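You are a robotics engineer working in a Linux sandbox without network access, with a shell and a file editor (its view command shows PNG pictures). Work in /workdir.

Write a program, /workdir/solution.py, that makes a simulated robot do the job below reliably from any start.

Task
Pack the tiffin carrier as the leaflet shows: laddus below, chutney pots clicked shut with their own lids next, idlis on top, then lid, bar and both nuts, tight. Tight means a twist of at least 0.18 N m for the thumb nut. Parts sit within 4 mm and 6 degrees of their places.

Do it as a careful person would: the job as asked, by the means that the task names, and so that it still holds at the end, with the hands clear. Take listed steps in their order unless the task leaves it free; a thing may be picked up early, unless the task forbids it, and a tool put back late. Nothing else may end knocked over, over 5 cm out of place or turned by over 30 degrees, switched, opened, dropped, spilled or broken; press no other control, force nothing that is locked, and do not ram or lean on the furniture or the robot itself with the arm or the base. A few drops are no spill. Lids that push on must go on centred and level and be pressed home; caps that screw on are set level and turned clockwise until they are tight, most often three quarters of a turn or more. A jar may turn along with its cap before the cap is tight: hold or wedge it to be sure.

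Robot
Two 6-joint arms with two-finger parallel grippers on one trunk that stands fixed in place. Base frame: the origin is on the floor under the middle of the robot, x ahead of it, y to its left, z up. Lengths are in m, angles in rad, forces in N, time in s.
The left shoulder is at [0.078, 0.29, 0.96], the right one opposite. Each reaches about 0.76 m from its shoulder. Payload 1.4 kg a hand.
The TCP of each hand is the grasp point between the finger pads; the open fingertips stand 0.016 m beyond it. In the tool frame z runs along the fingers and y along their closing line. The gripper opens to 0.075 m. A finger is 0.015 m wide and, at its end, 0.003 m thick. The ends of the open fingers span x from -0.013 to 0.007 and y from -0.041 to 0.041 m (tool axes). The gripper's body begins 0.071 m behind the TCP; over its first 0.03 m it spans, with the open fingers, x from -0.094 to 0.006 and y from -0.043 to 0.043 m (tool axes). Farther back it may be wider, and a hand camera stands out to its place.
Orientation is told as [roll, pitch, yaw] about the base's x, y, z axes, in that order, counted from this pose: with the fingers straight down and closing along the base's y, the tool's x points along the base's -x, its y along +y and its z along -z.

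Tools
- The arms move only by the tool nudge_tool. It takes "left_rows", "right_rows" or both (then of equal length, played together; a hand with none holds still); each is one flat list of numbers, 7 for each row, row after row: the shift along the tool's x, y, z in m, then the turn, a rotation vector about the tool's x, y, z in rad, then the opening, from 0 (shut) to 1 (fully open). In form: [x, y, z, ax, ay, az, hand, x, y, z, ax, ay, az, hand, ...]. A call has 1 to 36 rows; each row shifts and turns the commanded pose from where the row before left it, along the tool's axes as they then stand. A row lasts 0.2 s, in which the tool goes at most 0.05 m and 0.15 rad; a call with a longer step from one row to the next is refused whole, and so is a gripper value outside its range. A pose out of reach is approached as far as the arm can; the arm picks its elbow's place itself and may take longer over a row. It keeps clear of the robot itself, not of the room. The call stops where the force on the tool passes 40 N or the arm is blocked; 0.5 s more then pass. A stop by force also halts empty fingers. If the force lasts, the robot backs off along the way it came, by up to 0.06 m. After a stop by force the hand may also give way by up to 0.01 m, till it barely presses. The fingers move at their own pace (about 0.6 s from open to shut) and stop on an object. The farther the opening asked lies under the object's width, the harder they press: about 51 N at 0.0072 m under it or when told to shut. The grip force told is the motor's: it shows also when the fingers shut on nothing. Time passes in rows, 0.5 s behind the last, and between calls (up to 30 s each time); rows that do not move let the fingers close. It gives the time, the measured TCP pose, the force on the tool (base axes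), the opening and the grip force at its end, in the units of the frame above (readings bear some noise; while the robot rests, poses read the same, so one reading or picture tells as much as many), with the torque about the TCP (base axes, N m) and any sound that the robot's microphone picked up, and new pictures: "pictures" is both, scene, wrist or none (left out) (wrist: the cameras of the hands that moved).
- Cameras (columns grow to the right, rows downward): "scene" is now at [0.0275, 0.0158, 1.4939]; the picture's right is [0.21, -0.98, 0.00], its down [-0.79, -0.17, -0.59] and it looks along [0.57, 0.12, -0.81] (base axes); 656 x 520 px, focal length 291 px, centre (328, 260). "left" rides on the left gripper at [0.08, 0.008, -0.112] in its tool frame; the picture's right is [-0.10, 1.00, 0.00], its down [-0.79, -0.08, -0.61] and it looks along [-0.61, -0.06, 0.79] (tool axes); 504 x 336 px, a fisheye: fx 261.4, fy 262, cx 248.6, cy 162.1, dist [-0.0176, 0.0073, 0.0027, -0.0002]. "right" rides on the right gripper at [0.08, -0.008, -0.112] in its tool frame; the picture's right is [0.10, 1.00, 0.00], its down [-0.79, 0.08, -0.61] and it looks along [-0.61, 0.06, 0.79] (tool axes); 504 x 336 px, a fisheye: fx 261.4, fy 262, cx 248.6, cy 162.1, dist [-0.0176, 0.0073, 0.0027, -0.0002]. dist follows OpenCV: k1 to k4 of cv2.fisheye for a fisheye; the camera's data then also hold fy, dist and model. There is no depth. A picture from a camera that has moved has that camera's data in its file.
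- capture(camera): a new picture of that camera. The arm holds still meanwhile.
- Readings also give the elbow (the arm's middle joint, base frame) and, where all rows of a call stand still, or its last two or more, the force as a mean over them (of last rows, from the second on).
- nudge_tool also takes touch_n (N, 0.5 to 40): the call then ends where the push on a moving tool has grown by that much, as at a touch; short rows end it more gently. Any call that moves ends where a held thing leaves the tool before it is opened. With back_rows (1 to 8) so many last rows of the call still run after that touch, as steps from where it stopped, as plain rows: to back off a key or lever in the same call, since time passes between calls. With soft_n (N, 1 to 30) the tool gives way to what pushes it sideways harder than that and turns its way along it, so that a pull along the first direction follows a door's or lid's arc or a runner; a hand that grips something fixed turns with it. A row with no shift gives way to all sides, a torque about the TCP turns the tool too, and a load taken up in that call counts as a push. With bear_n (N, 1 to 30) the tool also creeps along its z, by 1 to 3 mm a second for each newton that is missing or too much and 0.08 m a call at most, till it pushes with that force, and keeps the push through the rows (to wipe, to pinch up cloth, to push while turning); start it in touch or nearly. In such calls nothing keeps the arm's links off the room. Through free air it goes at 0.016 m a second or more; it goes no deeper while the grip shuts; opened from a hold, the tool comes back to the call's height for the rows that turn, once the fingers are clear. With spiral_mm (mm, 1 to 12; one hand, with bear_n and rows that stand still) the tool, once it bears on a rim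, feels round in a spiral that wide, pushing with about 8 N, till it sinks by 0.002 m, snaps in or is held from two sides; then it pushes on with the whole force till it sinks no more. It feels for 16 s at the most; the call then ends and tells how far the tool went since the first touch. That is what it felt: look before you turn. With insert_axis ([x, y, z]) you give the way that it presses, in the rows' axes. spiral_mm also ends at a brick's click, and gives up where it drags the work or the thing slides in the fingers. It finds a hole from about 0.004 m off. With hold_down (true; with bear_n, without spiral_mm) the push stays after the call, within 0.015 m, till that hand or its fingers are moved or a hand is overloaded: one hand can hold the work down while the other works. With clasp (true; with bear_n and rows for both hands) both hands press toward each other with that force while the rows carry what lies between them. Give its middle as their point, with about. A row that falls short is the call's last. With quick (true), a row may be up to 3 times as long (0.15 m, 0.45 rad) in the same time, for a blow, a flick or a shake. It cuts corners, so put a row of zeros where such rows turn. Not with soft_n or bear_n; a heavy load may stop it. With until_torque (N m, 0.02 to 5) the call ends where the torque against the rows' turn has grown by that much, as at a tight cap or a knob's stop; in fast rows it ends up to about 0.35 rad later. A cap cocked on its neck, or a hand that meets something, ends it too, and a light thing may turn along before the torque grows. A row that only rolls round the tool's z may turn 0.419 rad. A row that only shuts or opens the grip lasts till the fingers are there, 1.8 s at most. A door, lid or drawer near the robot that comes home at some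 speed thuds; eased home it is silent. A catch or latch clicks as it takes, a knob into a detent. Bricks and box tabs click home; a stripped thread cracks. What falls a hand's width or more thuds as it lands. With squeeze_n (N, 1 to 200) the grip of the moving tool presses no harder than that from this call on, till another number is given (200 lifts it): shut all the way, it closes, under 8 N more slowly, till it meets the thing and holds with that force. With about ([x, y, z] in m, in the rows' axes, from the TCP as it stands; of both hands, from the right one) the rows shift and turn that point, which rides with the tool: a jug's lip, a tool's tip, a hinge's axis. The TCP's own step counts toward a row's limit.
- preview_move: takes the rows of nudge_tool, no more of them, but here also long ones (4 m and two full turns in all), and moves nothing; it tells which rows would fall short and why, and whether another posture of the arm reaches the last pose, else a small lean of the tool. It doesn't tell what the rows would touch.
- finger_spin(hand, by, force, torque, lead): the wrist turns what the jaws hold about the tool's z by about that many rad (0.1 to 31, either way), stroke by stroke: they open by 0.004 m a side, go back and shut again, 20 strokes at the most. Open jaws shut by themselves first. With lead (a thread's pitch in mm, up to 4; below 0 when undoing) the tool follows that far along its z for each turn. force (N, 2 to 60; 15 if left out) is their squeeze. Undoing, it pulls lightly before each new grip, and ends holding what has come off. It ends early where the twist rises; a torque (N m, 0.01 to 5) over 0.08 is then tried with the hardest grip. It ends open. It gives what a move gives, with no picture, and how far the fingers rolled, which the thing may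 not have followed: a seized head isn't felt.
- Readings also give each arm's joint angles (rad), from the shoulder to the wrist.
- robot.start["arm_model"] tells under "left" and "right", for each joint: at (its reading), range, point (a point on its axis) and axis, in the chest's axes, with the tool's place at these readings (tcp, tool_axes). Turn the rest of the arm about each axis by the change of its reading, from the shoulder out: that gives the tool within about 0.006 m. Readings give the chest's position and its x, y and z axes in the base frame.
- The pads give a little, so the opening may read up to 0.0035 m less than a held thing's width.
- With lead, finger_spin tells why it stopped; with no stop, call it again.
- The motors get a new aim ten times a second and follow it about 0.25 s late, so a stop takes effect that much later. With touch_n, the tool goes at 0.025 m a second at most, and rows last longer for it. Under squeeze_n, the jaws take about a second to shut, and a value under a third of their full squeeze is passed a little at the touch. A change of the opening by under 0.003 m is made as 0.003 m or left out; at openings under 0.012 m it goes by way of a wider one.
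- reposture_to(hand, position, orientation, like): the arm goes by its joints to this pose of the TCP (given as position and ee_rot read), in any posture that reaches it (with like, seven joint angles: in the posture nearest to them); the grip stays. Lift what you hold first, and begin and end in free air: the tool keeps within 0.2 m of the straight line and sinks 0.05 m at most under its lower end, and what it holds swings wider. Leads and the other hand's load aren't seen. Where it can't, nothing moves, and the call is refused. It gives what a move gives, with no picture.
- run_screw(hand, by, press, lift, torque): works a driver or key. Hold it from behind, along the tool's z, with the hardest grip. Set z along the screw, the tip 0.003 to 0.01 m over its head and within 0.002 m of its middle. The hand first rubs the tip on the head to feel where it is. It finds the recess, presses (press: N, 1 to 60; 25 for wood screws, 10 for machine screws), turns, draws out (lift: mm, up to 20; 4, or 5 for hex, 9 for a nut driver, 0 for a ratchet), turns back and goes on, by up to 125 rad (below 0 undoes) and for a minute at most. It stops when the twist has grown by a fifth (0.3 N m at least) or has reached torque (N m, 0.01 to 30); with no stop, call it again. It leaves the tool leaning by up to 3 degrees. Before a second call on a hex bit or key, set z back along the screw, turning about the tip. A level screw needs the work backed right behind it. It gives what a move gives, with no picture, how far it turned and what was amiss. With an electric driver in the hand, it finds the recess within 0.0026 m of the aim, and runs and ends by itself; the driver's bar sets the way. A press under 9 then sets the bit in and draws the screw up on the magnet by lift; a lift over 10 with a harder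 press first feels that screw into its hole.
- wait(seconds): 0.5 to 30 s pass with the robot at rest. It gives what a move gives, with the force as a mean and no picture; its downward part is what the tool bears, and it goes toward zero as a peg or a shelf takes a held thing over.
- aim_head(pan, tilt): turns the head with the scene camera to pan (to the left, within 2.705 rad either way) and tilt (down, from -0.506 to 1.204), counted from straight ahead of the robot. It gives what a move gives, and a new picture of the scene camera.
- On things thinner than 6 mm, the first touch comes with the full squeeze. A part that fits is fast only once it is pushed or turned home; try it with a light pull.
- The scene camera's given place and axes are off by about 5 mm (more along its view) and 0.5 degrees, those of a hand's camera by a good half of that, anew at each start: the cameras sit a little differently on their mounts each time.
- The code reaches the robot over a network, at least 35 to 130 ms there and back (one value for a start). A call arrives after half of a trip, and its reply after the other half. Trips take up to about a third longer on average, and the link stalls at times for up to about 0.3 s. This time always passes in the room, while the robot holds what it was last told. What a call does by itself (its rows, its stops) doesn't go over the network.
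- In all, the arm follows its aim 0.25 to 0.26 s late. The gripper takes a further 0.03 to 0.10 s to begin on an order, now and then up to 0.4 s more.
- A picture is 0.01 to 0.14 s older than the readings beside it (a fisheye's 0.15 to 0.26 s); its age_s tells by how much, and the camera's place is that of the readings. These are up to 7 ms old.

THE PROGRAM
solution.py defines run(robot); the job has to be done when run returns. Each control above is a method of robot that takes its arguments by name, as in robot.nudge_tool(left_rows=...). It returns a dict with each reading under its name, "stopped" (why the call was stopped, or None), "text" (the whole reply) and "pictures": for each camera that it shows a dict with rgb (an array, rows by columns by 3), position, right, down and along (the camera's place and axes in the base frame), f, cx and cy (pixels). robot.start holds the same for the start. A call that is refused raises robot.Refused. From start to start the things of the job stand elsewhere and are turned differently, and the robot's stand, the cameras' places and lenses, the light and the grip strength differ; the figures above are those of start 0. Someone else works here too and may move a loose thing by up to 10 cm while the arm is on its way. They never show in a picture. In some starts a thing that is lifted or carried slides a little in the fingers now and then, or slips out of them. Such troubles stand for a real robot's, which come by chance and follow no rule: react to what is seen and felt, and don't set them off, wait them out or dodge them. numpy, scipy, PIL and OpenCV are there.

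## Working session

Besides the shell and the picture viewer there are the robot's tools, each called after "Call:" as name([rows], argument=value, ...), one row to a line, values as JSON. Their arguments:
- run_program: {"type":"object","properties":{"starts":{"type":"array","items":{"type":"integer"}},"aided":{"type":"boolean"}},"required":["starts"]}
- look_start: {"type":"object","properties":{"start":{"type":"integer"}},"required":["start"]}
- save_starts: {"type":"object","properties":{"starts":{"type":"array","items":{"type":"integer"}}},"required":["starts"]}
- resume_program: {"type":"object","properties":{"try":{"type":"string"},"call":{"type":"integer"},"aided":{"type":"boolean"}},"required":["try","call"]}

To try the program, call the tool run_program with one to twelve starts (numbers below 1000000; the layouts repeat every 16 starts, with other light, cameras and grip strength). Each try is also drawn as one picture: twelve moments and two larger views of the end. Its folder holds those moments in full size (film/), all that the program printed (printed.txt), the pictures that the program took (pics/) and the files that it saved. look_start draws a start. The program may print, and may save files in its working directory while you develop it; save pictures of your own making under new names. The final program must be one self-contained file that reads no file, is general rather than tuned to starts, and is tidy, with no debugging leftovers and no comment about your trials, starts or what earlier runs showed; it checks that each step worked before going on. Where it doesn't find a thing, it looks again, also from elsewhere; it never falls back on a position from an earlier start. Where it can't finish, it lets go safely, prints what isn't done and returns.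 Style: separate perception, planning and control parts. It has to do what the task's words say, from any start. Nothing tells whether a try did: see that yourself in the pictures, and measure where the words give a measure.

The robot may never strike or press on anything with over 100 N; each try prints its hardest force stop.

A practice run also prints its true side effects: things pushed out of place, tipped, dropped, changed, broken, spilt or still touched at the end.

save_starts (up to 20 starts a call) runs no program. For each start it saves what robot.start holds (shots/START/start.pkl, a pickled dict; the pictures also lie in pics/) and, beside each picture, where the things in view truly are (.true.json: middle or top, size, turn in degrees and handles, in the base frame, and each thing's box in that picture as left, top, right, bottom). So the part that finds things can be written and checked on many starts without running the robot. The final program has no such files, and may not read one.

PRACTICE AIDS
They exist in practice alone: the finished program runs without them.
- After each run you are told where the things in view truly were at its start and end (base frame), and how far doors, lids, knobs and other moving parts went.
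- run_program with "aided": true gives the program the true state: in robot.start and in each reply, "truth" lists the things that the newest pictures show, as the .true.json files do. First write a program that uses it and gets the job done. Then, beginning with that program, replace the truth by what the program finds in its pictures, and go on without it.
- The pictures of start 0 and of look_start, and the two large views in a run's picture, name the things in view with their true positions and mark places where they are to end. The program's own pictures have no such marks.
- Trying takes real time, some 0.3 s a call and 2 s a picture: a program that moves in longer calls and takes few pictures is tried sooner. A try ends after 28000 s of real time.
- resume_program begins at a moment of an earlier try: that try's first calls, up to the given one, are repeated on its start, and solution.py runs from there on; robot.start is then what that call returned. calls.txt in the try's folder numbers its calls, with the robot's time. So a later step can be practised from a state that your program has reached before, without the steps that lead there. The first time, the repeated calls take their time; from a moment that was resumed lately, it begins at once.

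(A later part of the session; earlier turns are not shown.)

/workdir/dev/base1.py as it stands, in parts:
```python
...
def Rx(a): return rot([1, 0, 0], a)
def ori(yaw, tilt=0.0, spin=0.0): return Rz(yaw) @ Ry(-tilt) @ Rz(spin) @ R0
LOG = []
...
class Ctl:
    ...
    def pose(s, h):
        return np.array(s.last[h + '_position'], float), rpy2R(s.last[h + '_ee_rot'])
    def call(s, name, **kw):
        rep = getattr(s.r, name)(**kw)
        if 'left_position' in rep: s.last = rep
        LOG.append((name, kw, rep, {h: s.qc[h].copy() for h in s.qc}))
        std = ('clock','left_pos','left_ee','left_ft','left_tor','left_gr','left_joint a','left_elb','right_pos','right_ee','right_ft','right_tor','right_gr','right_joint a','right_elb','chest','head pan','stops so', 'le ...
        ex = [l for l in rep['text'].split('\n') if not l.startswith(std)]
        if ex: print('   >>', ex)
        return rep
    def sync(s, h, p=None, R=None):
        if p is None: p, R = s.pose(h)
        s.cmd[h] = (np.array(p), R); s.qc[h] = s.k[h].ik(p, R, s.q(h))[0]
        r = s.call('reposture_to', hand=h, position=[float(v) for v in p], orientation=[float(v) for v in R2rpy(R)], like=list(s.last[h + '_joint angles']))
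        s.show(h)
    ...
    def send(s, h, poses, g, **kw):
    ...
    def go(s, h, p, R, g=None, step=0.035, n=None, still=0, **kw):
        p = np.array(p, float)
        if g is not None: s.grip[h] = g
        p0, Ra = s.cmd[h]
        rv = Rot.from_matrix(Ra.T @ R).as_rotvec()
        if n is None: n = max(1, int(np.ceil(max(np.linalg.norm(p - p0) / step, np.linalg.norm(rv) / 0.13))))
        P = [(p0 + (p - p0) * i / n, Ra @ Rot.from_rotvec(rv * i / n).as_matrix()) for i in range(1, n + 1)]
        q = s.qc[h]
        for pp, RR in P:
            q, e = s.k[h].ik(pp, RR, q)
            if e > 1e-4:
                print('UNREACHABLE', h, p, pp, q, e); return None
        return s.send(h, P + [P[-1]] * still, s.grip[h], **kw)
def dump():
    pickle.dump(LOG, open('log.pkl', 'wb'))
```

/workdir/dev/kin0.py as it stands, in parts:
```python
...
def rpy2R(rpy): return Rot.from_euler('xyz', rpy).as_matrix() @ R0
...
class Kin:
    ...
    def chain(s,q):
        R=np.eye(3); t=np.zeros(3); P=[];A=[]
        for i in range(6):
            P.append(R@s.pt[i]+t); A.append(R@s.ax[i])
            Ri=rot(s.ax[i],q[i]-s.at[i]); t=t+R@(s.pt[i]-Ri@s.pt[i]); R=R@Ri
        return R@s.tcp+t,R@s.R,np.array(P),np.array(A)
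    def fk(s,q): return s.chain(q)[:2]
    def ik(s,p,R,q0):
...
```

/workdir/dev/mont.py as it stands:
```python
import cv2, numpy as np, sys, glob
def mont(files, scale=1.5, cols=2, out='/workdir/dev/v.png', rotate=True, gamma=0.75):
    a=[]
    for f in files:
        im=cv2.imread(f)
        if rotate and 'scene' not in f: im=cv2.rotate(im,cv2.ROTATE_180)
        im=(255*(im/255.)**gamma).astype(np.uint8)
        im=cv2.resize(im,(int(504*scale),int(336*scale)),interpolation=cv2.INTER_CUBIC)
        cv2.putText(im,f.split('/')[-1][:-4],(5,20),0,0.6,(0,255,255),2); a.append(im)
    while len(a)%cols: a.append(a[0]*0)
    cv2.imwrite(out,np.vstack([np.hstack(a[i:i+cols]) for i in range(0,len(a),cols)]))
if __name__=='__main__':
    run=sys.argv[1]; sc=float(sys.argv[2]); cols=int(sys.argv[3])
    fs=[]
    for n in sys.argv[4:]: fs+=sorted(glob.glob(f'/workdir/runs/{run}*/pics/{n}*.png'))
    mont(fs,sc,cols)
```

View /workdir/dev/v1.png

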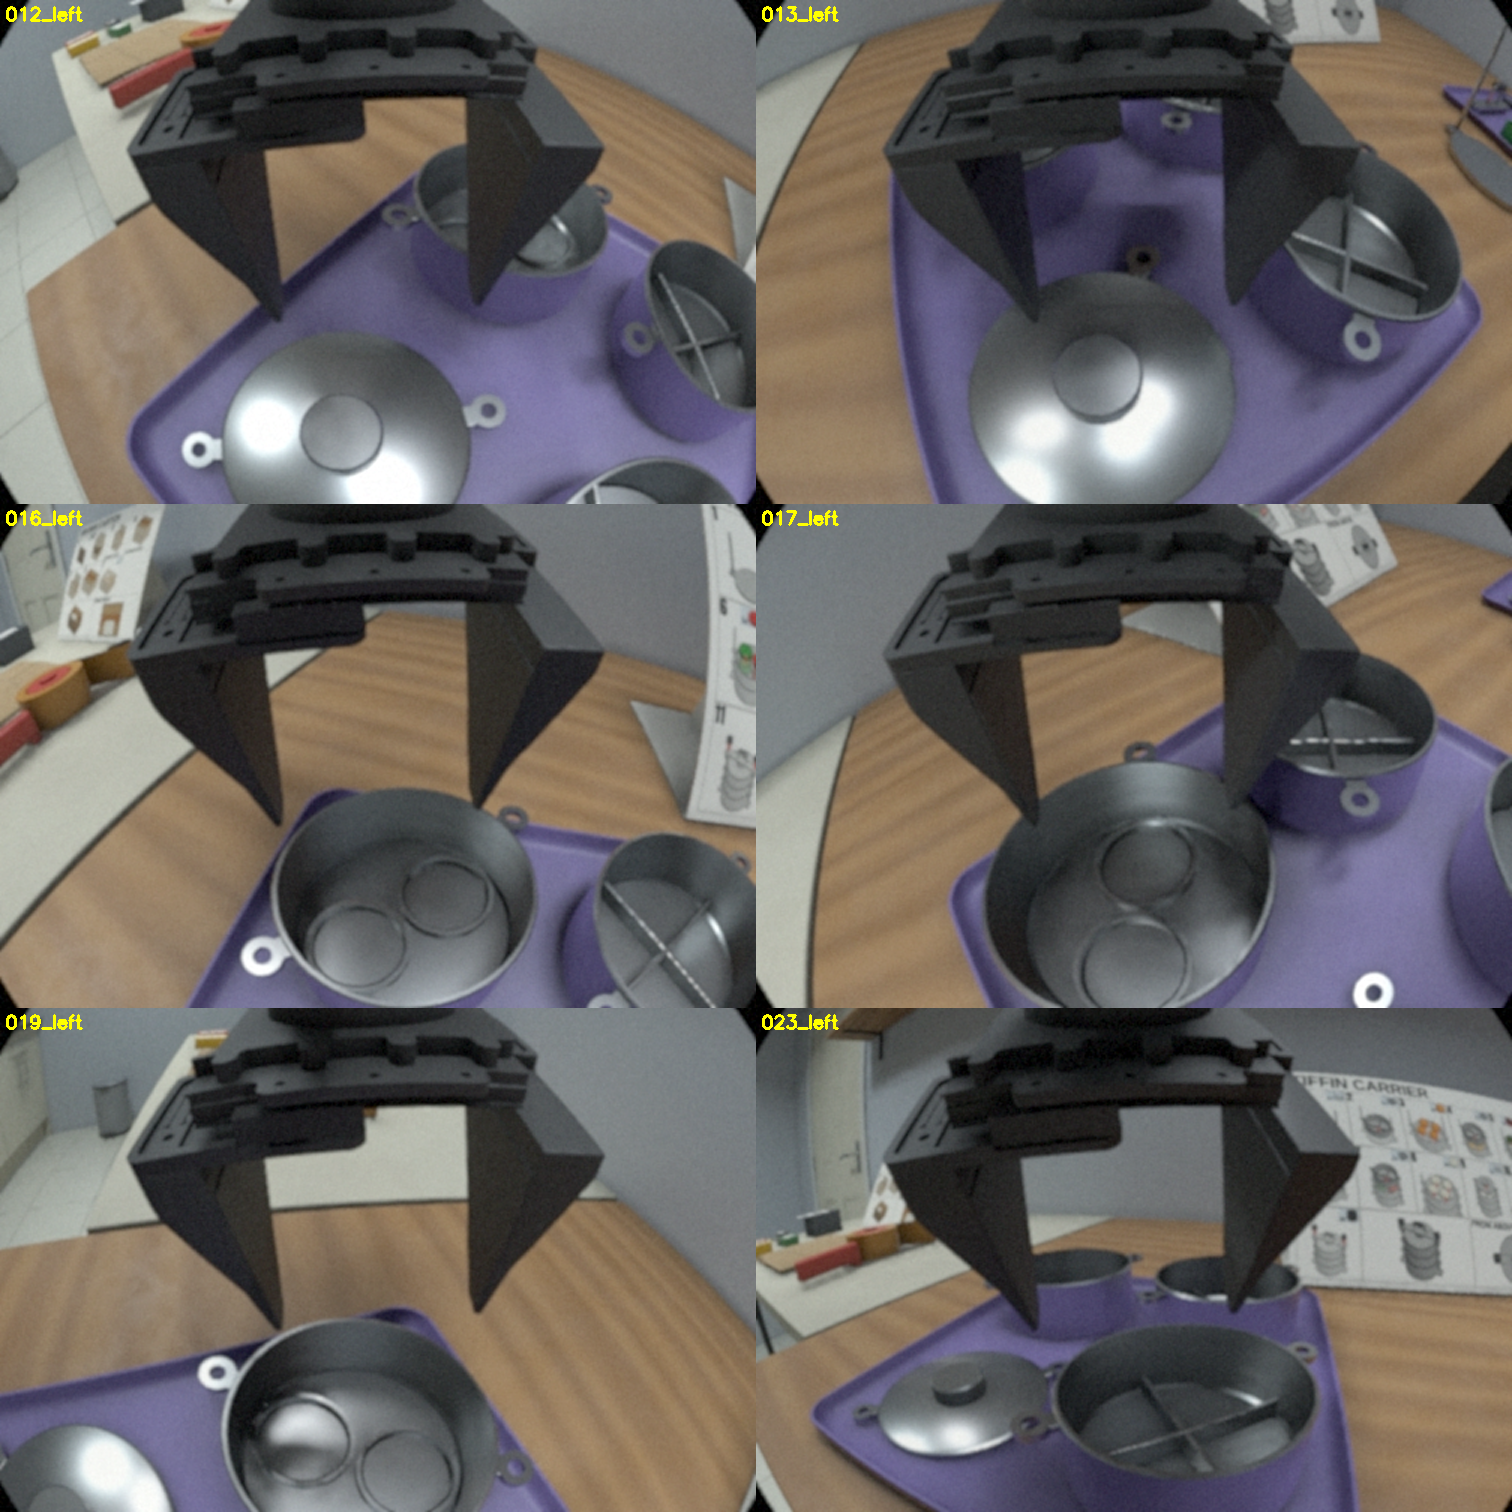

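View /workdir/dev/v.png

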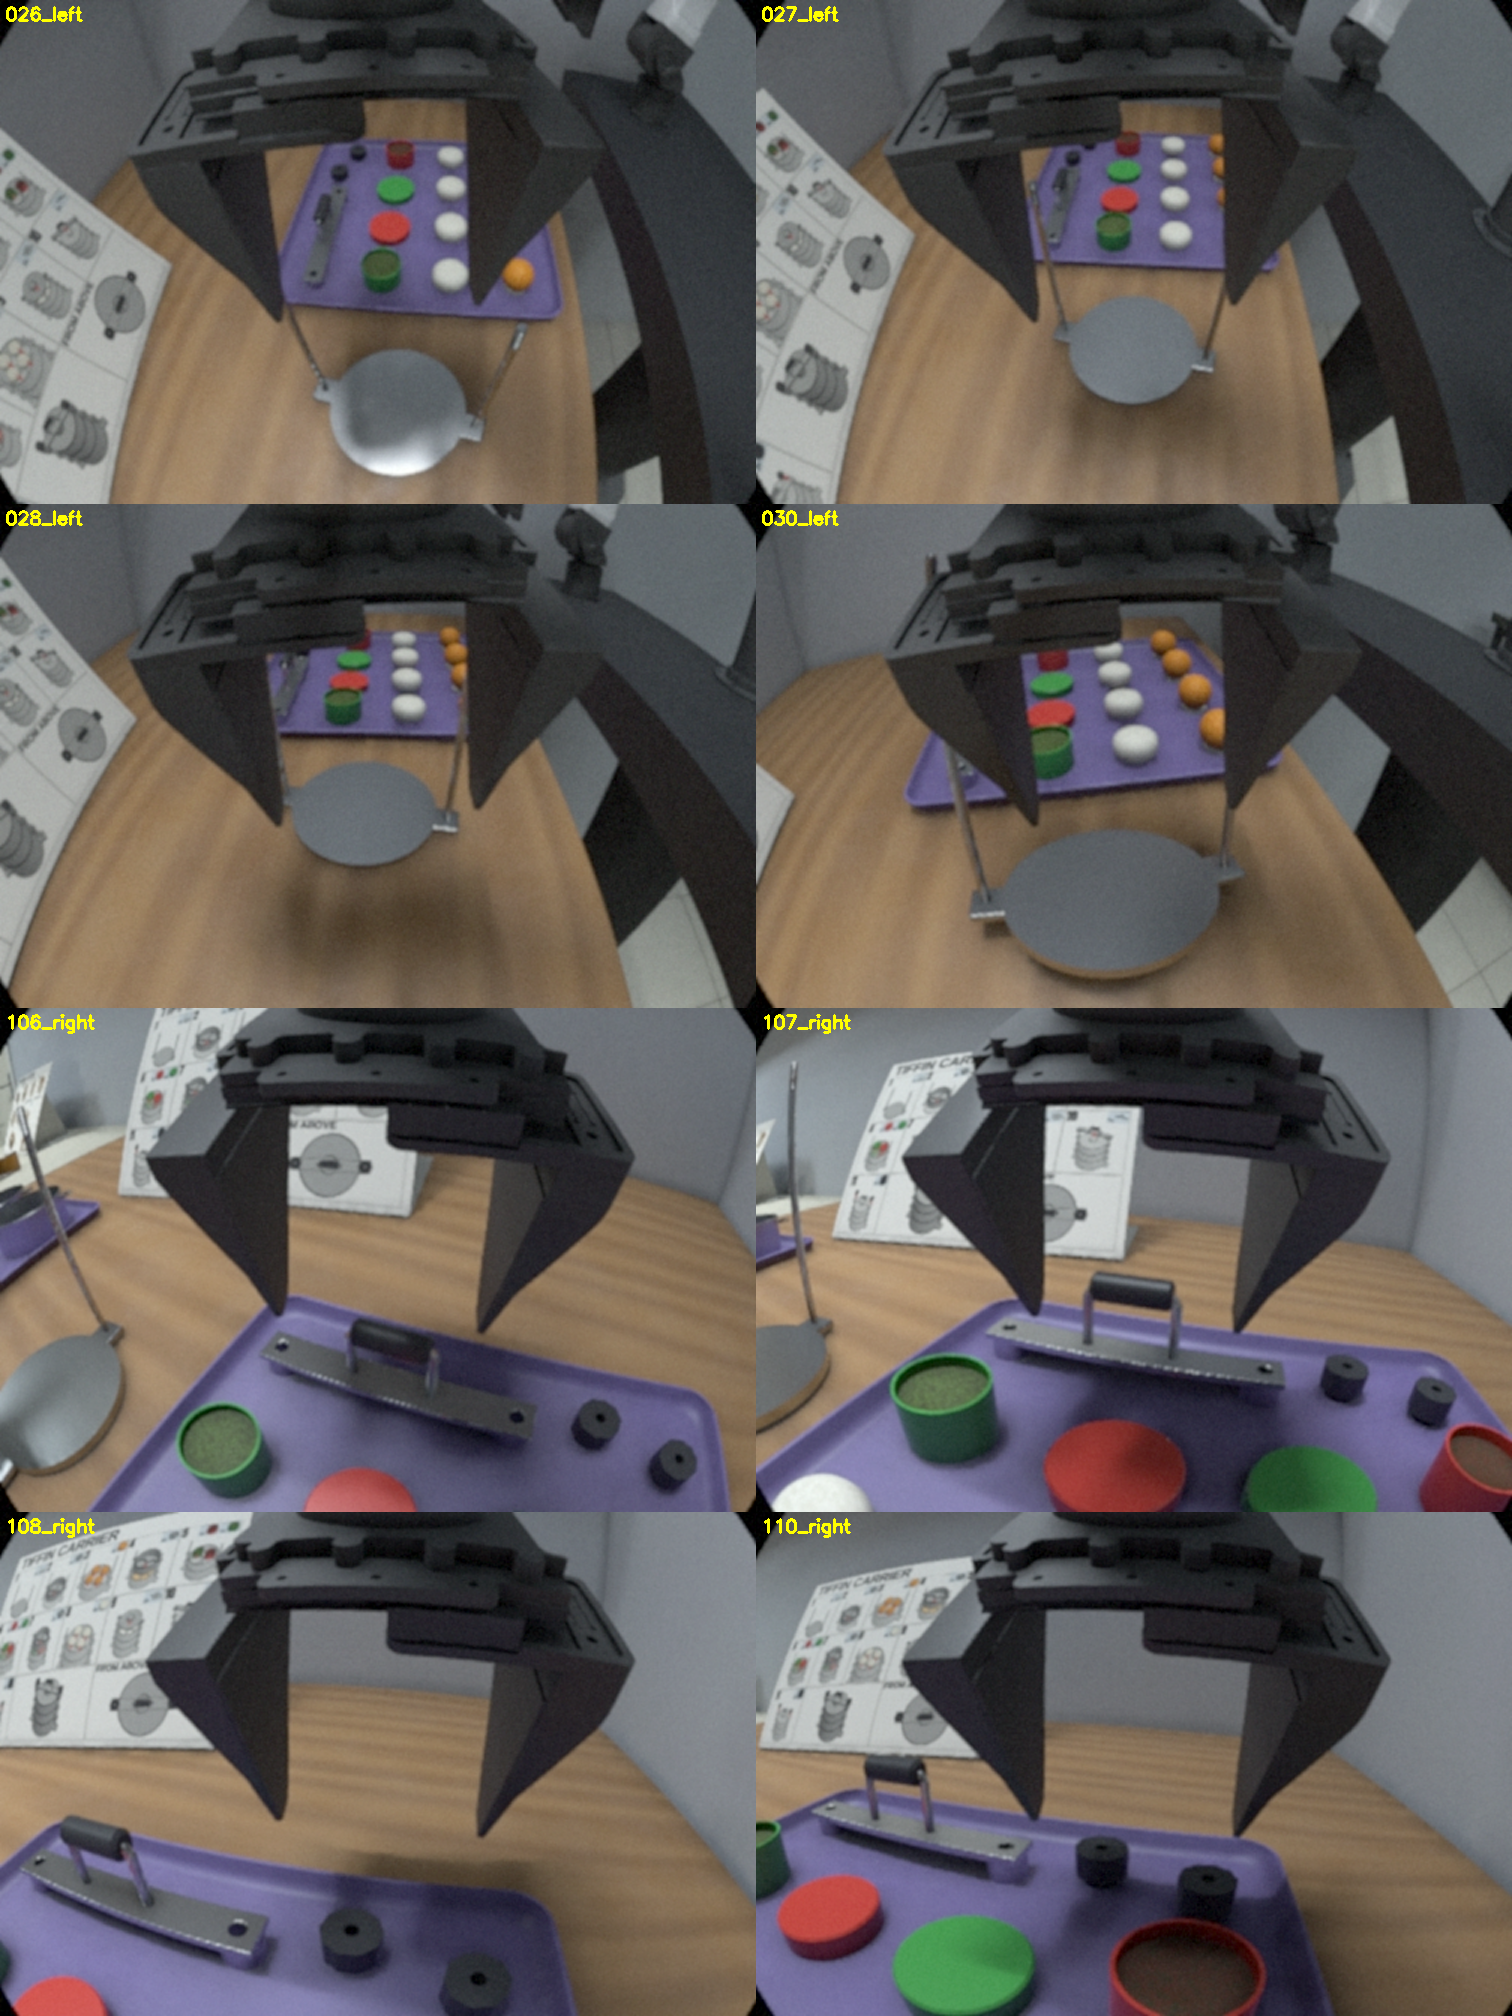

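```bash
cd /workdir
cat > dev/cam0.py <<'EOF'
import numpy as np, cv2
from scipy.spatial.transform import Rotation as Rot
class Cam:
    def __init__(s, pic):
        s.p=np.array(pic['position'],float); M=np.array([pic['right'],pic['down'],pic['along']],float).T
        U,_,V=np.linalg.svd(M); s.R=U@V
        s.f=np.array([pic['f'],pic.get('fy',pic['f'])]); s.c=np.array([pic['cx'],pic['cy']]); s.k=pic.get('dist'); s.rgb=pic['rgb']
    def proj(s,X,p=None,R=None):
        p=s.p if p is None else p; R=s.R if R is None else R
        Y=(np.asarray(X)-p)@R
        if s.k is None: return Y[...,:2]/Y[...,2:]*s.f+s.c
        r=np.hypot(Y[...,0],Y[...,1])+1e-12; t=np.arctan2(r,Y[...,2]); t2=t*t; k=s.k
        d=t*(1+t2*(k[0]+t2*(k[1]+t2*(k[2]+t2*k[3]))))
        return Y[...,:2]*(d/r)[...,None]*s.f+s.c
    def rayc(s,uv):
        m=(np.asarray(uv,float)-s.c)/s.f
        if s.k is None:
            v=np.concatenate([m,np.ones_like(m[...,:1])],-1); return v/np.linalg.norm(v,axis=-1,keepdims=True)
        d=np.linalg.norm(m,axis=-1)+1e-12; t=d.copy(); k=s.k
        for _ in range(6):
            t2=t*t; t=d/(1+t2*(k[0]+t2*(k[1]+t2*(k[2]+t2*k[3]))))
        return np.concatenate([m*(np.sin(t)/d)[...,None],np.cos(t)[...,None]],-1)
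EOF
cat > dev/pnp1.py <<'EOF'
import sys; sys.path.insert(0,'/workdir/dev')
from kin0 import *; from cam0 import *
from scipy.optimize import least_squares, linear_sum_assignment
np.set_printoptions(precision=2,suppress=True,linewidth=200)
L=pickle.load(open(sys.argv[1],'rb'))
truth=L[0][2]['truth']
def blobs(cam):
    im=cv2.GaussianBlur(cam.rgb,(0,0),0.7).astype(float)+5; r,g,b=im[...,0],im[...,1],im[...,2]
    out={}
    for name,m in (('laddu',(r>2.6*b)&(r>1.25*g)&(g>1.5*b)),('idli',(abs(r-g)<0.09*g)&(abs(b-g)<0.13*g)&(g>75))):
        m=cv2.morphologyEx(m.astype(np.uint8),cv2.MORPH_OPEN,np.ones((3,3)))
        res=[]
        for c in cv2.findContours(m,cv2.RETR_EXTERNAL,cv2.CHAIN_APPROX_NONE)[0]:
            A=cv2.contourArea(c)
            if A<150 or A>4000: continue
            e=cv2.fitEllipse(c)
            if abs(A/(np.pi*e[1][0]*e[1][1]/4)-1)>0.03 or e[1][0]/e[1][1]<0.65 or A/cv2.contourArea(cv2.convexHull(c))<0.94: continue
            c=c[:,0]
            if c.min()<2 or c[:,0].max()>501 or c[:,1].max()>333: continue
            res.append(e[0])
        out[name]=np.array(res).reshape(-1,2)
    return out
D=[]
for i,(n,kw,r,qc) in enumerate(L):
    for h in ('left','right'):
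        if h not in r.get('pictures',{}): continue
        cam=Cam(r['pictures'][h]); B=blobs(cam); X=[];U=[]
        for name in B:
            P=np.array([t['centre'] for t in truth if t['name']==name]); uv=cam.proj(P)
            if len(B[name])==0: continue
            d=np.linalg.norm(uv[:,None]-B[name][None],axis=2); a,b=linear_sum_assignment(np.minimum(d,40))
            for aa,bb in zip(a,b):
                if d[aa,bb]<30: X.append(P[aa]);U.append(B[name][bb])
        if len(X)<5: continue
        X=np.array(X);U=np.array(U)
        f=lambda x:(cam.proj(X,cam.p+x[:3],Rot.from_rotvec(x[3:]).as_matrix()@cam.R)-U).ravel()
        s=least_squares(f,np.zeros(6)); x=s.x
        dR=Rot.from_rotvec(x[3:]).as_matrix(); p=np.array(r[h+'_position']); ptrue=cam.p+x[:3]+dR@(p-cam.p)
        print(i,h[0],len(X),'rms %.2f'%np.sqrt(np.mean(s.fun**2)),'dcam',x[:3]*1000,'dtcp',(ptrue-p)*1000,'drot',np.degrees(x[3:]),'tool',np.degrees(rpy2R(r[h+'_ee_rot']).T@x[3:]),np.array(r[h+'_joint angles']))
EOF
python3 dev/pnp1.py runs/004_start1/log.pkl
```

```text
0 l 8 rms 0.20 dcam [ 6.88 -7.26  2.93] dtcp [ 6.   -3.66  2.03] drot [-0.18  0.65  2.77] tool [ 0.15  0.62 -2.78] [0.51 0.21 0.   1.65 1.26 1.57 0.5 ]
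0 r 8 rms 0.16 dcam [5.4  9.   1.04] dtcp [ 6.76 13.17  2.63] drot [ 2.19 -0.7  -0.04] tool [-2.18 -0.74  0.01] [0.69 0.13 0.   1.55 1.46 1.55 0.67]
20 l 5 rms 0.16 dcam [-19.67   7.13  13.66] dtcp [-5.43  8.84 13.89] drot [ 0.11 -1.89  7.42] tool [-2.05  0.11 -7.38] [ 0.63  0.52  0.    1.19  1.39  1.57 -0.83]
75 r 5 rms 0.18 dcam [ 8.84  0.46 -2.42] dtcp [ 9.65  4.95 -0.45] drot [ 2.35 -0.4  -0.05] tool [-2.13 -1.06  0.  ] [0.39 0.38 0.   1.61 1.17 1.56 0.1 ]
76 r 5 rms 0.28 dcam [ 7.02  0.03 -2.62] dtcp [ 7.55  4.59 -0.73] drot [ 2.36 -0.3   0.06] tool [-2.18 -0.96 -0.05] [0.39 0.45 0.   1.73 0.96 1.56 0.1 ]
77 r 5 rms 0.72 dcam [  8.46 -12.33   6.3 ] dtcp [ 9.68 -2.68  3.2 ] drot [ 4.45 -0.34  0.69] tool [-3.42  2.85 -0.79] [0.3  0.33 0.   1.73 1.11 1.56 1.07]
83 r 6 rms 0.27 dcam [ 6.14  3.66 -8.94] dtcp [ 9.05  7.97 -7.12] drot [ 1.96 -1.29 -0.09] tool [-1.47 -1.8  -0.29] [0.39 0.7  0.   1.35 1.37 1.57 0.1 ]
84 r 5 rms 0.25 dcam [13.43  7.75 -1.77] dtcp [10.1  11.26  0.55] drot [ 2.02  1.96 -0.06] tool [-2.1  -1.73  0.72] [ 0.55  0.09  0.    2.    0.79  1.65 -0.94]
```

```bash
cd /workdir && cat > dev/base2.py <<'EOF'
from base1 import *
D0 = np.array([0.007, 0.020, 0.017, 0.022, 0.016, 0.018])
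class Ctl2(Ctl):
    def qm(s, h):
        q = s.q(h); p, R = s.pose(h); pp, RR, P, A = s.k[h].chain(q)
        J = np.vstack([np.cross(A, pp - P).T / 1e-4, A.T / 4e-4, np.eye(6) / 6e-4])
        e = np.r_[(p - pp) / 1e-4, Rot.from_matrix(R @ RR.T).as_rotvec() / 4e-4, np.zeros(6)]
        return q + np.linalg.lstsq(J, e, rcond=None)[0]
    def show(s, h): pass
    def play(s, h, Q, **kw):
        k = s.k[h]; P = []; q0 = s.qc[h]; p0, Ra = s.cmd[h]
        for q in Q:
            p, R = k.fk(q); n = int(max(np.linalg.norm(p - p0) / 0.047, Rot.from_matrix(Ra.T @ R).magnitude() / 0.14)) + 1
            P += [k.fk(q0 + (q - q0) * i / n) for i in range(1, n + 1)]
            q0, p0, Ra = q, p, R
        while len(P) > 36:
            s.send(h, P[:30], s.grip[h]); P = P[30:]
        return s.send(h, P, s.grip[h], **kw)
    def move(s, h, p, R, g=None, step=0.03, comp=0.8, still=3, **kw):
        if g is not None: s.grip[h] = g
        k = s.k[h]; q = s.qm(h); p0, Ra = k.fk(q); p = np.array(p, float)
        rv = Rot.from_matrix(Ra.T @ R).as_rotvec()
        n = max(2, int(np.ceil(max(np.linalg.norm(p - p0) / step, np.linalg.norm(rv) / 0.11))))
        ts = list(np.arange(1, n) / n) + [1 - 0.4 / n, 1 - 0.12 / n, 1]
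        Q = []; lead = s.qc[h] - q
        for t in ts:
            q1, e = k.ik(p0 + (p - p0) * t, Ra @ Rot.from_rotvec(rv * t).as_matrix(), q)
            if e > 1e-4: print('UNREACHABLE', h, p, t, q1); return None
            lead = np.clip(lead + (q1 - q) * 8, -D0 * comp, D0 * comp)
            q = q1; Q.append(np.clip(q + lead, k.rng[:, 0] + 0.002, k.rng[:, 1] - 0.002))
        s.qt = q
        r = s.play(h, Q + [Q[-1]] * still, **kw)
        s.rep(h, 'move'); return r
    def rep(s, h, tag):
        q = s.qm(h); p, R = s.k[h].fk(s.qt); pm, Rm = s.pose(h)
        print(len(LOG) - 1, h[0], tag, np.round((pm - p) * 1000, 1), 'err', np.round((q - s.qt) * 1000).astype(int), 'lead', np.round((s.qc[h] - q) * 1000).astype(int))
    def settle(s, h, n=4, tol=np.array([1, 1, 1, 2, 2, 3]) * 1e-3):
        for it in range(n):
            q = s.qm(h); e = s.qt - q; lead = s.qc[h] - q
            if (np.abs(e) < tol).all(): break
            sg = np.sign(e)
            new = np.where(np.abs(e) < tol, lead * 0.5, e + sg * np.maximum(lead * sg, D0 * 0.75))
            qc = q + new
            s.play(h, [(qc + s.qc[h]) / 2, qc, qc, qc])
            s.rep(h, '  set')
EOF
cat > dev/ex3.py <<'EOF'
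import sys; sys.path.insert(0, '/workdir/dev')
from base2 import *
def run(robot):
    t=time.time()
    try: run2(robot)
    finally: dump(); print('real', time.time()-t)
def run2(robot):
    c = Ctl2(robot)
    c.sync('left'); c.sync('right')
    rng = np.random.default_rng(1)
    c.move('right', [0.22, -0.25, 0.97], ori(0))
    c.move('left', [0.22, 0.4, 0.97], ori(0.3))
    c.call('aim_head', pan=0.15, tilt=1.0)
    for h, cen, az in (('right', np.array([0.385, -0.175, 0.75]), 0.35), ('left', np.array([0.415, 0.46, 0.77]), 0.4)):
        n = 0
        while n < 26:
            R = ori(az + rng.uniform(-0.5, 0.5), rng.uniform(-0.25, 0.5), rng.uniform(-1.5, 1.5))
            R = Rx(rng.uniform(-0.25, 0.25)) @ R
            d = R @ np.array([-0.33, 0, 0.94])
            p = cen + np.r_[rng.uniform(-0.03, 0.03, 2), 0] - d * rng.uniform(0.22, 0.36) - R @ [0.08, 0, -0.112]
            q, e = c.k[h].ik(p, R, c.q(h))
            if e > 1e-4 or p[2] < 0.85 or (q < c.k[h].rng[:, 0] + 0.1).any() or (q > c.k[h].rng[:, 1] - 0.1).any() or q[2] < 0.45: continue
            P = c.k[h].chain(q)[2][3:]
            if h == 'right' and (min(P[:, 1].min(), p[1]) < -0.3 or max(P[:, 1].max(), p[1]) > -0.06): continue
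            if h == 'left' and min(P[:, 1].min(), p[1]) < 0.28: continue
            if c.move(h, p, R) is None: continue
            n += 1
            if n <= 6: c.settle(h)
            c.call('capture', camera=h)
        # backlash test: same pose from both sides
        c.move(h, cen + [-0.02, 0, 0.16], ori(az))
        q0 = c.qt.copy()
        for sg in (1, -1):
            c.play(h, [q0 + sg * 0.06] * 3 + [q0 + sg * 0.03, q0] + [q0 - sg * D0 * 0.8] * 5); c.call('capture', camera=h)
        c.move(h, [0.25, -0.22 if h == 'right' else 0.35, 0.97], ori(0))
    # views of the left hand
    c.move('right', [0.25, -0.14, 0.98], ori(1.3, 1.2), g=0.0)
    c.move('right', [0.25, -0.08, 1.0], ori(1.5, 1.1), g=1.0)
    c.call('aim_head', pan=0.3, tilt=1.0)
    for yaw in (-1.5, -0.75, 0.0, 1.2):
        c.move('left', [0.25, 0.12, 0.98], ori(yaw), g=0.55)
        c.call('capture', camera='right'); c.call('capture', camera='scene')
    c.call('capture', camera='left')
    c.move('left', [0.25, 0.3, 0.98], ori(0.3), g=0.0, still=5)
    c.call('capture', camera='left')
EOF
cp dev/ex3.py solution.py
```

```text
(no output)
```

Call:
run_program(starts=[1], aided=true)

```text
start 1: the program ran to its end; ended at 334 s after 185 calls; force stops 0; side effects: none; picture: runs/005_start1/film.png
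truly, at the start (base frame, m): tiffin frame middle [0.384, 0.082, 0.831], turned -9.0 degrees; divided tin middle [0.347, 0.379, 0.768], turned -43.0 degrees; pot tin middle [0.481, 0.54, 0.768], turned -33.0 degrees; divided tin middle [0.498, 0.397, 0.768], turned -41.0 degrees; tiffin lid middle [0.33, 0.522, 0.753], turned -35.0 degrees; laddu middle [0.273, -0.068, 0.763], turned -89.0 degrees; idli middle [0.346, -0.067, 0.755], turned -89.0 degrees; laddu middle [0.275, -0.14, 0.763], turned -89.0 degrees; idli middle [0.348, -0.139, 0.755], turned -89.0 degrees; laddu middle [0.276, -0.212, 0.763], turned -89.0 degrees; idli middle [0.349, -0.211, 0.755], turned -89.0 degrees; laddu middle [0.277, -0.284, 0.763], turned -89.0 degrees; idli middle [0.35, -0.283, 0.755], turned -89.0 degrees; chutney pot middle [0.419, -0.065, 0.757], turned -89.0 degrees; chutney pot middle [0.423, -0.281, 0.757], turned -89.0 degrees; carrying bar middle [0.493, -0.122, 0.772], turned -89.0 degrees
truly, at the end (base frame, m): tiffin frame middle [0.384, 0.082, 0.831], turned -9.0 degrees; divided tin middle [0.347, 0.379, 0.768], turned -43.0 degrees; pot tin middle [0.481, 0.54, 0.768], turned -33.0 degrees; divided tin middle [0.498, 0.397, 0.768], turned -41.0 degrees; tiffin lid middle [0.33, 0.522, 0.753], turned -35.0 degrees; laddu middle [0.273, -0.068, 0.763], turned -89.0 degrees; idli middle [0.346, -0.067, 0.755], turned -89.0 degrees; laddu middle [0.275, -0.14, 0.763], turned -89.0 degrees; idli middle [0.348, -0.139, 0.755], turned -89.0 degrees; laddu middle [0.276, -0.212, 0.763], turned -89.0 degrees; idli middle [0.349, -0.211, 0.755], turned -89.0 degrees; laddu middle [0.277, -0.284, 0.763], turned -89.0 degrees; idli middle [0.35, -0.283, 0.755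], turned -89.0 degrees; chutney pot middle [0.419, -0.065, 0.757], turned -89.0 degrees; chutney pot middle [0.423, -0.281, 0.757], turned -89.0 degrees; carrying bar middle [0.493, -0.122, 0.772], turned -89.0 degrees
1  6  2  3] lead [ -7 -28  15 -23 -15  12]
   >> ['left_mean force: [2.1, -0.53, -3.42]', 'right_mean force: [1.58, 0.93, -0.3]']
154 l move [ 1.4 -0.4 -3.5] err [ 3  7  4 -7  1  0] lead [ -9 -23 -17  25 -14 -14]
   >> ['left_mean force: [7.8, 5.35, -0.14]', 'right_mean force: [1.1, 0.21, -0.29]']
156 l move [-1.  -2.5 -3.4] err [ 4 11 -1  8  1  6] lead [-10 -27  15 -25  -8   8]
   >> ['left_mean force: [7.7, 2.62, 2.99]', 'right_mean force: [1.3, 0.46, -0.25]']
158 l move [-0.4 -0.6 -1.9] err [ 1 10 -5  8  1  5] lead [  4 -26  19 -25  12 -19]
   >> ['left_mean force: [-10.37, -3.47, -2.23]', 'right_mean force: [1.22, 0.28, -0.36]']
160 l move [-0.9 -1.2  1.6] err [  2 -12  11  -5  -1   1] lead [ -7  28 -25  22   4  13]
   >> ['left_mean force: [-3.25, -2.53, -3.64]', 'right_mean force: [0.93, -0.07, -0.24]']
162 l move [-0.3 -0.1  0.8] err [ 2 -8  9 -7  5  2] lead [ -7  -4 -23  24 -18  13]
   >> ['left_mean force: [0.88, -0.39, -3.66]', 'right_mean force: [1.15, 0.31, -0.1]']
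   >> ['left_mean force: [-0.22, 0.9, 2.45]', 'right_mean force: [1.1, 0.46, -0.25]']
   >> ['left_mean force: [6.08, 2.43, 2.41]', 'right_mean force: [0.92, 0.36, -0.19]']
167 l move [2.8 0.4 0.5] err [  2   8 -10  -1   2   4] lead [  4 -24  23  19  10 -18]
   >> ['left_mean force: [5.97, 1.73, 1.95]', 'right_mean force: [-1.37, 1.73, 3.99]']
168 r move [ 0.8  1.  -2.3] err [ 10   8   1 -10  14   7] lead [-16   8  12  -8 -27 -22]
   >> ['left_mean force: [5.75, 1.49, 2.11]', 'right_mean force: [-4.0, -2.43, -4.74]']
169 r move [-0.8  0.3 -4.7] err [  2   7  12 -13  -2   1] lead [  3   9 -26  31  14 -16]
   >> ['left_mean force: [-4.42, 6.29, -4.6]', 'right_mean force: [-3.87, -2.05, -3.71]']
171 l move [-1.8 -1.1 -1.7] err [ -2   6   0   2 -16  -1] lead [  8  10 -13  16  11 -13]
   >> ['left_mean force: [-5.29, 4.01, -3.46]', 'right_mean force: [-3.57, -1.88, -3.52]']
174 l move [-0.1 -0.6 -0.3] err [ 0  6 -4  3 -2  3] lead [ -6  10 -10  15  15  11]
   >> ['left_mean force: [5.39, -5.42, 2.96]', 'right_mean force: [-3.5, -1.81, -3.2]']
177 l move [ 1.3 -1.7 -1. ] err [ 4 10 -7  0  4  4] lead [-10 -26  21 -17   9  10]
   >> ['left_mean force: [5.27, -2.09, 1.97]', 'right_mean force: [-3.17, -1.67, -3.14]']
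180 l move [-0.5 -1.4  0.2] err [ 6  0 -1 -1  0  8] lead [  0 -16  14  17 -13   7]
   >> ['left_mean force: [-4.87, -2.06, -3.67]', 'right_mean force: [-2.89, -1.21, -2.86]']
184 l move [-1.6  0.5 -1.9] err [ 1  4  6  1  4 -2] lead [ -7  12 -19   1 -15 -13]
real 251.63242268562317
```

```bash
cd /workdir; grep -v 'mean force' runs/005_start1/printed.txt | awk '{ $1=$1; print }' | head -48 | cut -c1-150;  grep -v 'mean force' runs/005_start1/printed.txt | grep '>>\|UNREA' | cut -c1-200 | head
```

```text
3 r move [-0.3 1.8 0.7] err [ 5 0 -3 2 -5 1] lead [-10 -16 17 -20 18 -16]
4 l move [-1.7 0.5 -1.7] err [ 5 -4 11 -6 13 0] lead [-11 20 -24 23 0 -15]
6 r move [ 0.3 -1.4 -1. ] err [-1 2 -1 1 7 1] lead [ 7 14 15 -19 -19 14]
7 r set [-0.1 -0.9 -0.8] err [-1 1 1 0 4 1] lead [ 8 -16 13 -9 -23 7]
8 r set [-0. 0.1 -0.1] err [-1 1 0 0 -3 0] lead [ 9 -8 -13 -4 -20 4]
9 r set [-0. -0.1 -0.3] err [0 1 0 0 0 0] lead [ 9 -4 -6 -2 12 2]
10 r set [ 0.1 -0.1 -0.2] err [0 0 0 0 1 0] lead [ 4 -15 -3 0 5 1]
12 r move [-1.5 -0.1 -1.5] err [-4 2 5 0 -8 -2] lead [ 9 14 -18 17 21 -13]
13 r set [-0.2 0.2 -0.4] err [ 0 0 2 -2 -1 -2] lead [ 9 -15 -21 11 22 -6]
14 r set [-0.3 0.6 -0.2] err [ 2 0 1 -1 0 -1] lead [ 2 -8 -22 18 10 -4]
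15 r set [ 0.2 -0.2 -0.2] err [-2 0 1 -1 -2 -1] lead [ -3 -4 -11 9 7 -2]
16 r set [-0.5 0.7 -0.4] err [ 3 0 1 -2 0 -2] lead [ 3 -2 -6 5 12 0]
18 r move [0.5 1.3 0.9] err [ 7 1 -5 2 8 4] lead [-13 15 18 -6 -21 -18]
19 r set [ 0.4 -0.4 0. ] err [-3 1 -1 1 -3 -2] lead [-10 -16 19 -17 -18 -16]
20 r set [-0.6 0.7 -0.3] err [ 3 0 1 1 1 -2] lead [ 3 -7 19 -9 11 -8]
21 r set [-0.2 -0.4 -0.4] err [-1 0 1 0 1 -1] lead [-5 -4 9 -4 5 -5]
22 r set [-0. -0.2 -0.2] err [-1 1 -1 1 1 0] lead [ -2 -3 -12 -3 3 -4]
24 r move [-1.8 -1. -2.3] err [-3 3 4 2 -8 1] lead [ 8 13 -17 15 21 13]
25 r set [-0.9 -0.3 -1.5] err [ 0 2 3 -1 -3 1] lead [ 9 -17 -20 -15 25 6]
26 r set [2. 1.6 1.3] err [ 0 2 -7 -1 2 2] lead [ 4 -18 -13 -7 22 2]
27 r set [0.8 0.6 0.2] err [ 0 2 -3 0 2 2] lead [ 2 -20 16 -5 -14 1]
28 r set [0.9 0.3 0.1] err [ 0 2 -3 0 3 0] lead [ 1 -23 19 -3 -8 2]
30 r move [-1. 0.4 1.2] err [ 4 -5 3 1 3 -1] lead [ -9 21 -17 16 -16 -13]
31 r set [ 0.4 -0.2 0.2] err [ 0 1 -3 3 2 -1] lead [-10 19 -14 7 -18 -6]
32 r set [0.6 0.1 0.2] err [ 0 0 0 -2 0 -1] lead [ -4 -15 13 -15 -18 -4]
34 r move [-1. 3.3 -4.5] err [ 5 15 -2 -5 -9 4] lead [-11 -31 16 -12 22 -19]
35 r set [0.8 1.1 1.7] err [ 1 -6 0 -4 0 1] lead [-12 -25 16 20 23 -20]
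36 r set [ 0.1 -0.8 1.5] err [-2 -4 -2 5 1 2] lead [-10 19 10 16 10 -10]
37 r set [-0.8 1.2 -0.8] err [ 3 2 0 0 -1 2] lead [ 2 17 13 -16 7 -6]
38 r set [-0.1 0.1 -0.5] err [ 0 1 0 -2 -1 4] lead [ -5 -16 6 -7 4 -4]
40 r move [2. 0. 1.2] err [ 3 3 -6 -3 7 4] lead [ -9 -19 19 20 -20 -19]
42 r move [-1.8 0.3 -3.3] err [ 1 7 6 -1 -5 -2] lead [ 5 9 -19 19 18 16]
44 r move [-3.2 2.3 -1.9] err [ 5 -1 7 0 -10 3] lead [-11 17 -21 18 22 -17]
46 r move [ 0.2 0.6 -1.1] err [ 6 9 -5 2 8 5] lead [-12 -25 18 -19 -21 -19]
48 r move [-2.5 -0.9 -3.6] err [-4 3 10 -1 -8 0] lead [ -2 13 -24 19 21 14]
50 r move [-0.7 -0.1 -1. ] err [ -5 5 -3 5 -11 1] lead [11 11 7 13 24 14]
52 r move [-1.7 0.2 -1.3] err [ 8 3 3 1 11 6] lead [-13 13 -16 -3 -23 -20]
54 r move [ 0.5 1.2 -1.5] err [ 7 13 -8 5 7 2] lead [-12 -29 22 -22 -19 -17]
56 r move [-1. -2.2 -1.1] err [-1 -4 10 -4 6 -4] lead [ 7 20 -23 22 -19 18]
58 r move [ 0.3 -1.2 -1.2] err [ 0 5 -1 2 7 3] lead [ 6 -21 15 -20 -20 12]
60 r move [-1.5 0.7 -2.5] err [ 9 1 9 -5 10 6] lead [-15 -17 -22 23 -23 -21]
62 r move [-0.8 1.2 -1.1] err [ -2 1 0 0 -12 1] lead [ 7 15 14 -17 24 14]
64 r move [-0.5 0.8 1.1] err [ 4 -3 0 2 4 -2] lead [-10 19 -13 16 -17 16]
66 r move [ 0.1 1.4 -0.6] err [ 2 4 -1 -2 -3 5] lead [ 4 -20 15 19 16 9]
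68 r move [-0.1 1. -0.7] err [ 7 5 -2 0 8 8] lead [-12 11 15 18 -21 -23]
70 r move [-0.7 -1.1 -1.3] err [2 1 3 2 9 6] lead [ 3 15 -17 16 -22 8]
72 r move [ 0.5 0.7 -1.4] err [ 6 10 -3 -4 10 8] lead [-12 -26 16 -14 -22 -22]
74 r move [-2.7 0.5 -2.4] err [ 2 2 7 -1 -6 2] lead [ -7 14 -21 18 19 13]
```

```bash
cd /workdir; ls runs/005_start1/pics/*.png | xargs -n1 basename | tail -11 | tr '\n' ' '; cat > dev/handview.py <<'EOF'
import sys; sys.path.insert(0,'/workdir/dev')
from kin0 import *; from cam0 import *
L=pickle.load(open('runs/005_start1/log.pkl','rb'))
ims=[]
for i in (172,175,178,181):
    r=L[i][2]; cam=Cam(r['pictures']['right']); p=np.array(r['left_position']); R=rpy2R(r['left_ee_rot'])
    # rectified view on the vertical plane through the TCP facing the camera, 3 px/mm
    n=cam.p-p; n[2]=0; n/=np.linalg.norm(n); u=np.cross([0,0,1],n)
    a,b=np.meshgrid(np.arange(-130,130,0.5)/1000,np.arange(200,-40,-0.5)/1000)
    X=p+a[...,None]*u+b[...,None]*np.array([0,0,1.]); uv=cam.proj(X).astype(np.float32)
    im=cv2.remap((255*(cam.rgb[...,::-1]/255.)**0.55).astype(np.uint8),uv[...,0],uv[...,1],cv2.INTER_CUBIC)
    for k in range(-120,130,20): cv2.line(im,((k+130)*2,0),((k+130)*2,480),(0,200,200) if k else (0,0,255),1) if k%40==0 else None
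    for k in range(0,200,40): cv2.line(im,(0,(200-k)*2),(520,(200-k)*2),(0,200,200) if k else (0,0,255),1)
    ims.append(im); print(i,(R.T@(cam.p-p)).round(3))
cv2.imwrite('dev/v.png',np.vstack([np.hstack(ims[:2]),np.hstack(ims[2:])]))
ims=[]
for i in (173,176,179,182):
    r=L[i][2]; cam=Cam(r['pictures']['scene']); p=np.array(r['left_position'])
    u,v=cam.proj(p+[0,0,0.1]).astype(int)
    ims.append(cv2.resize((255*(cam.rgb[v-100:v+100,u-100:u+100,::-1]/255.)**0.55).astype(np.uint8),None,fx=2.5,fy=2.5,interpolation=cv2.INTER_CUBIC))
cv2.imwrite('dev/v1.png',np.vstack([np.hstack(ims[:2]),np.hstack(ims[2:])]))
EOF
python3 dev/handview.py
```

```text
203_scene.png 205_right.png 206_scene.png 208_right.png 209_scene.png 211_right.png 212_scene.png 214_right.png 215_scene.png 216_left.png 218_left.png Traceback (most recent call last):
  File "/workdir/dev/handview.py", line 6, in <module>
    r=L[i][2]; cam=Cam(r['pictures']['right']); p=np.array(r['left_position']); R=rpy2R(r['left_ee_rot'])
                                                           ~^^^^^^^^^^^^^^^^^
KeyError: 'left_position'
```

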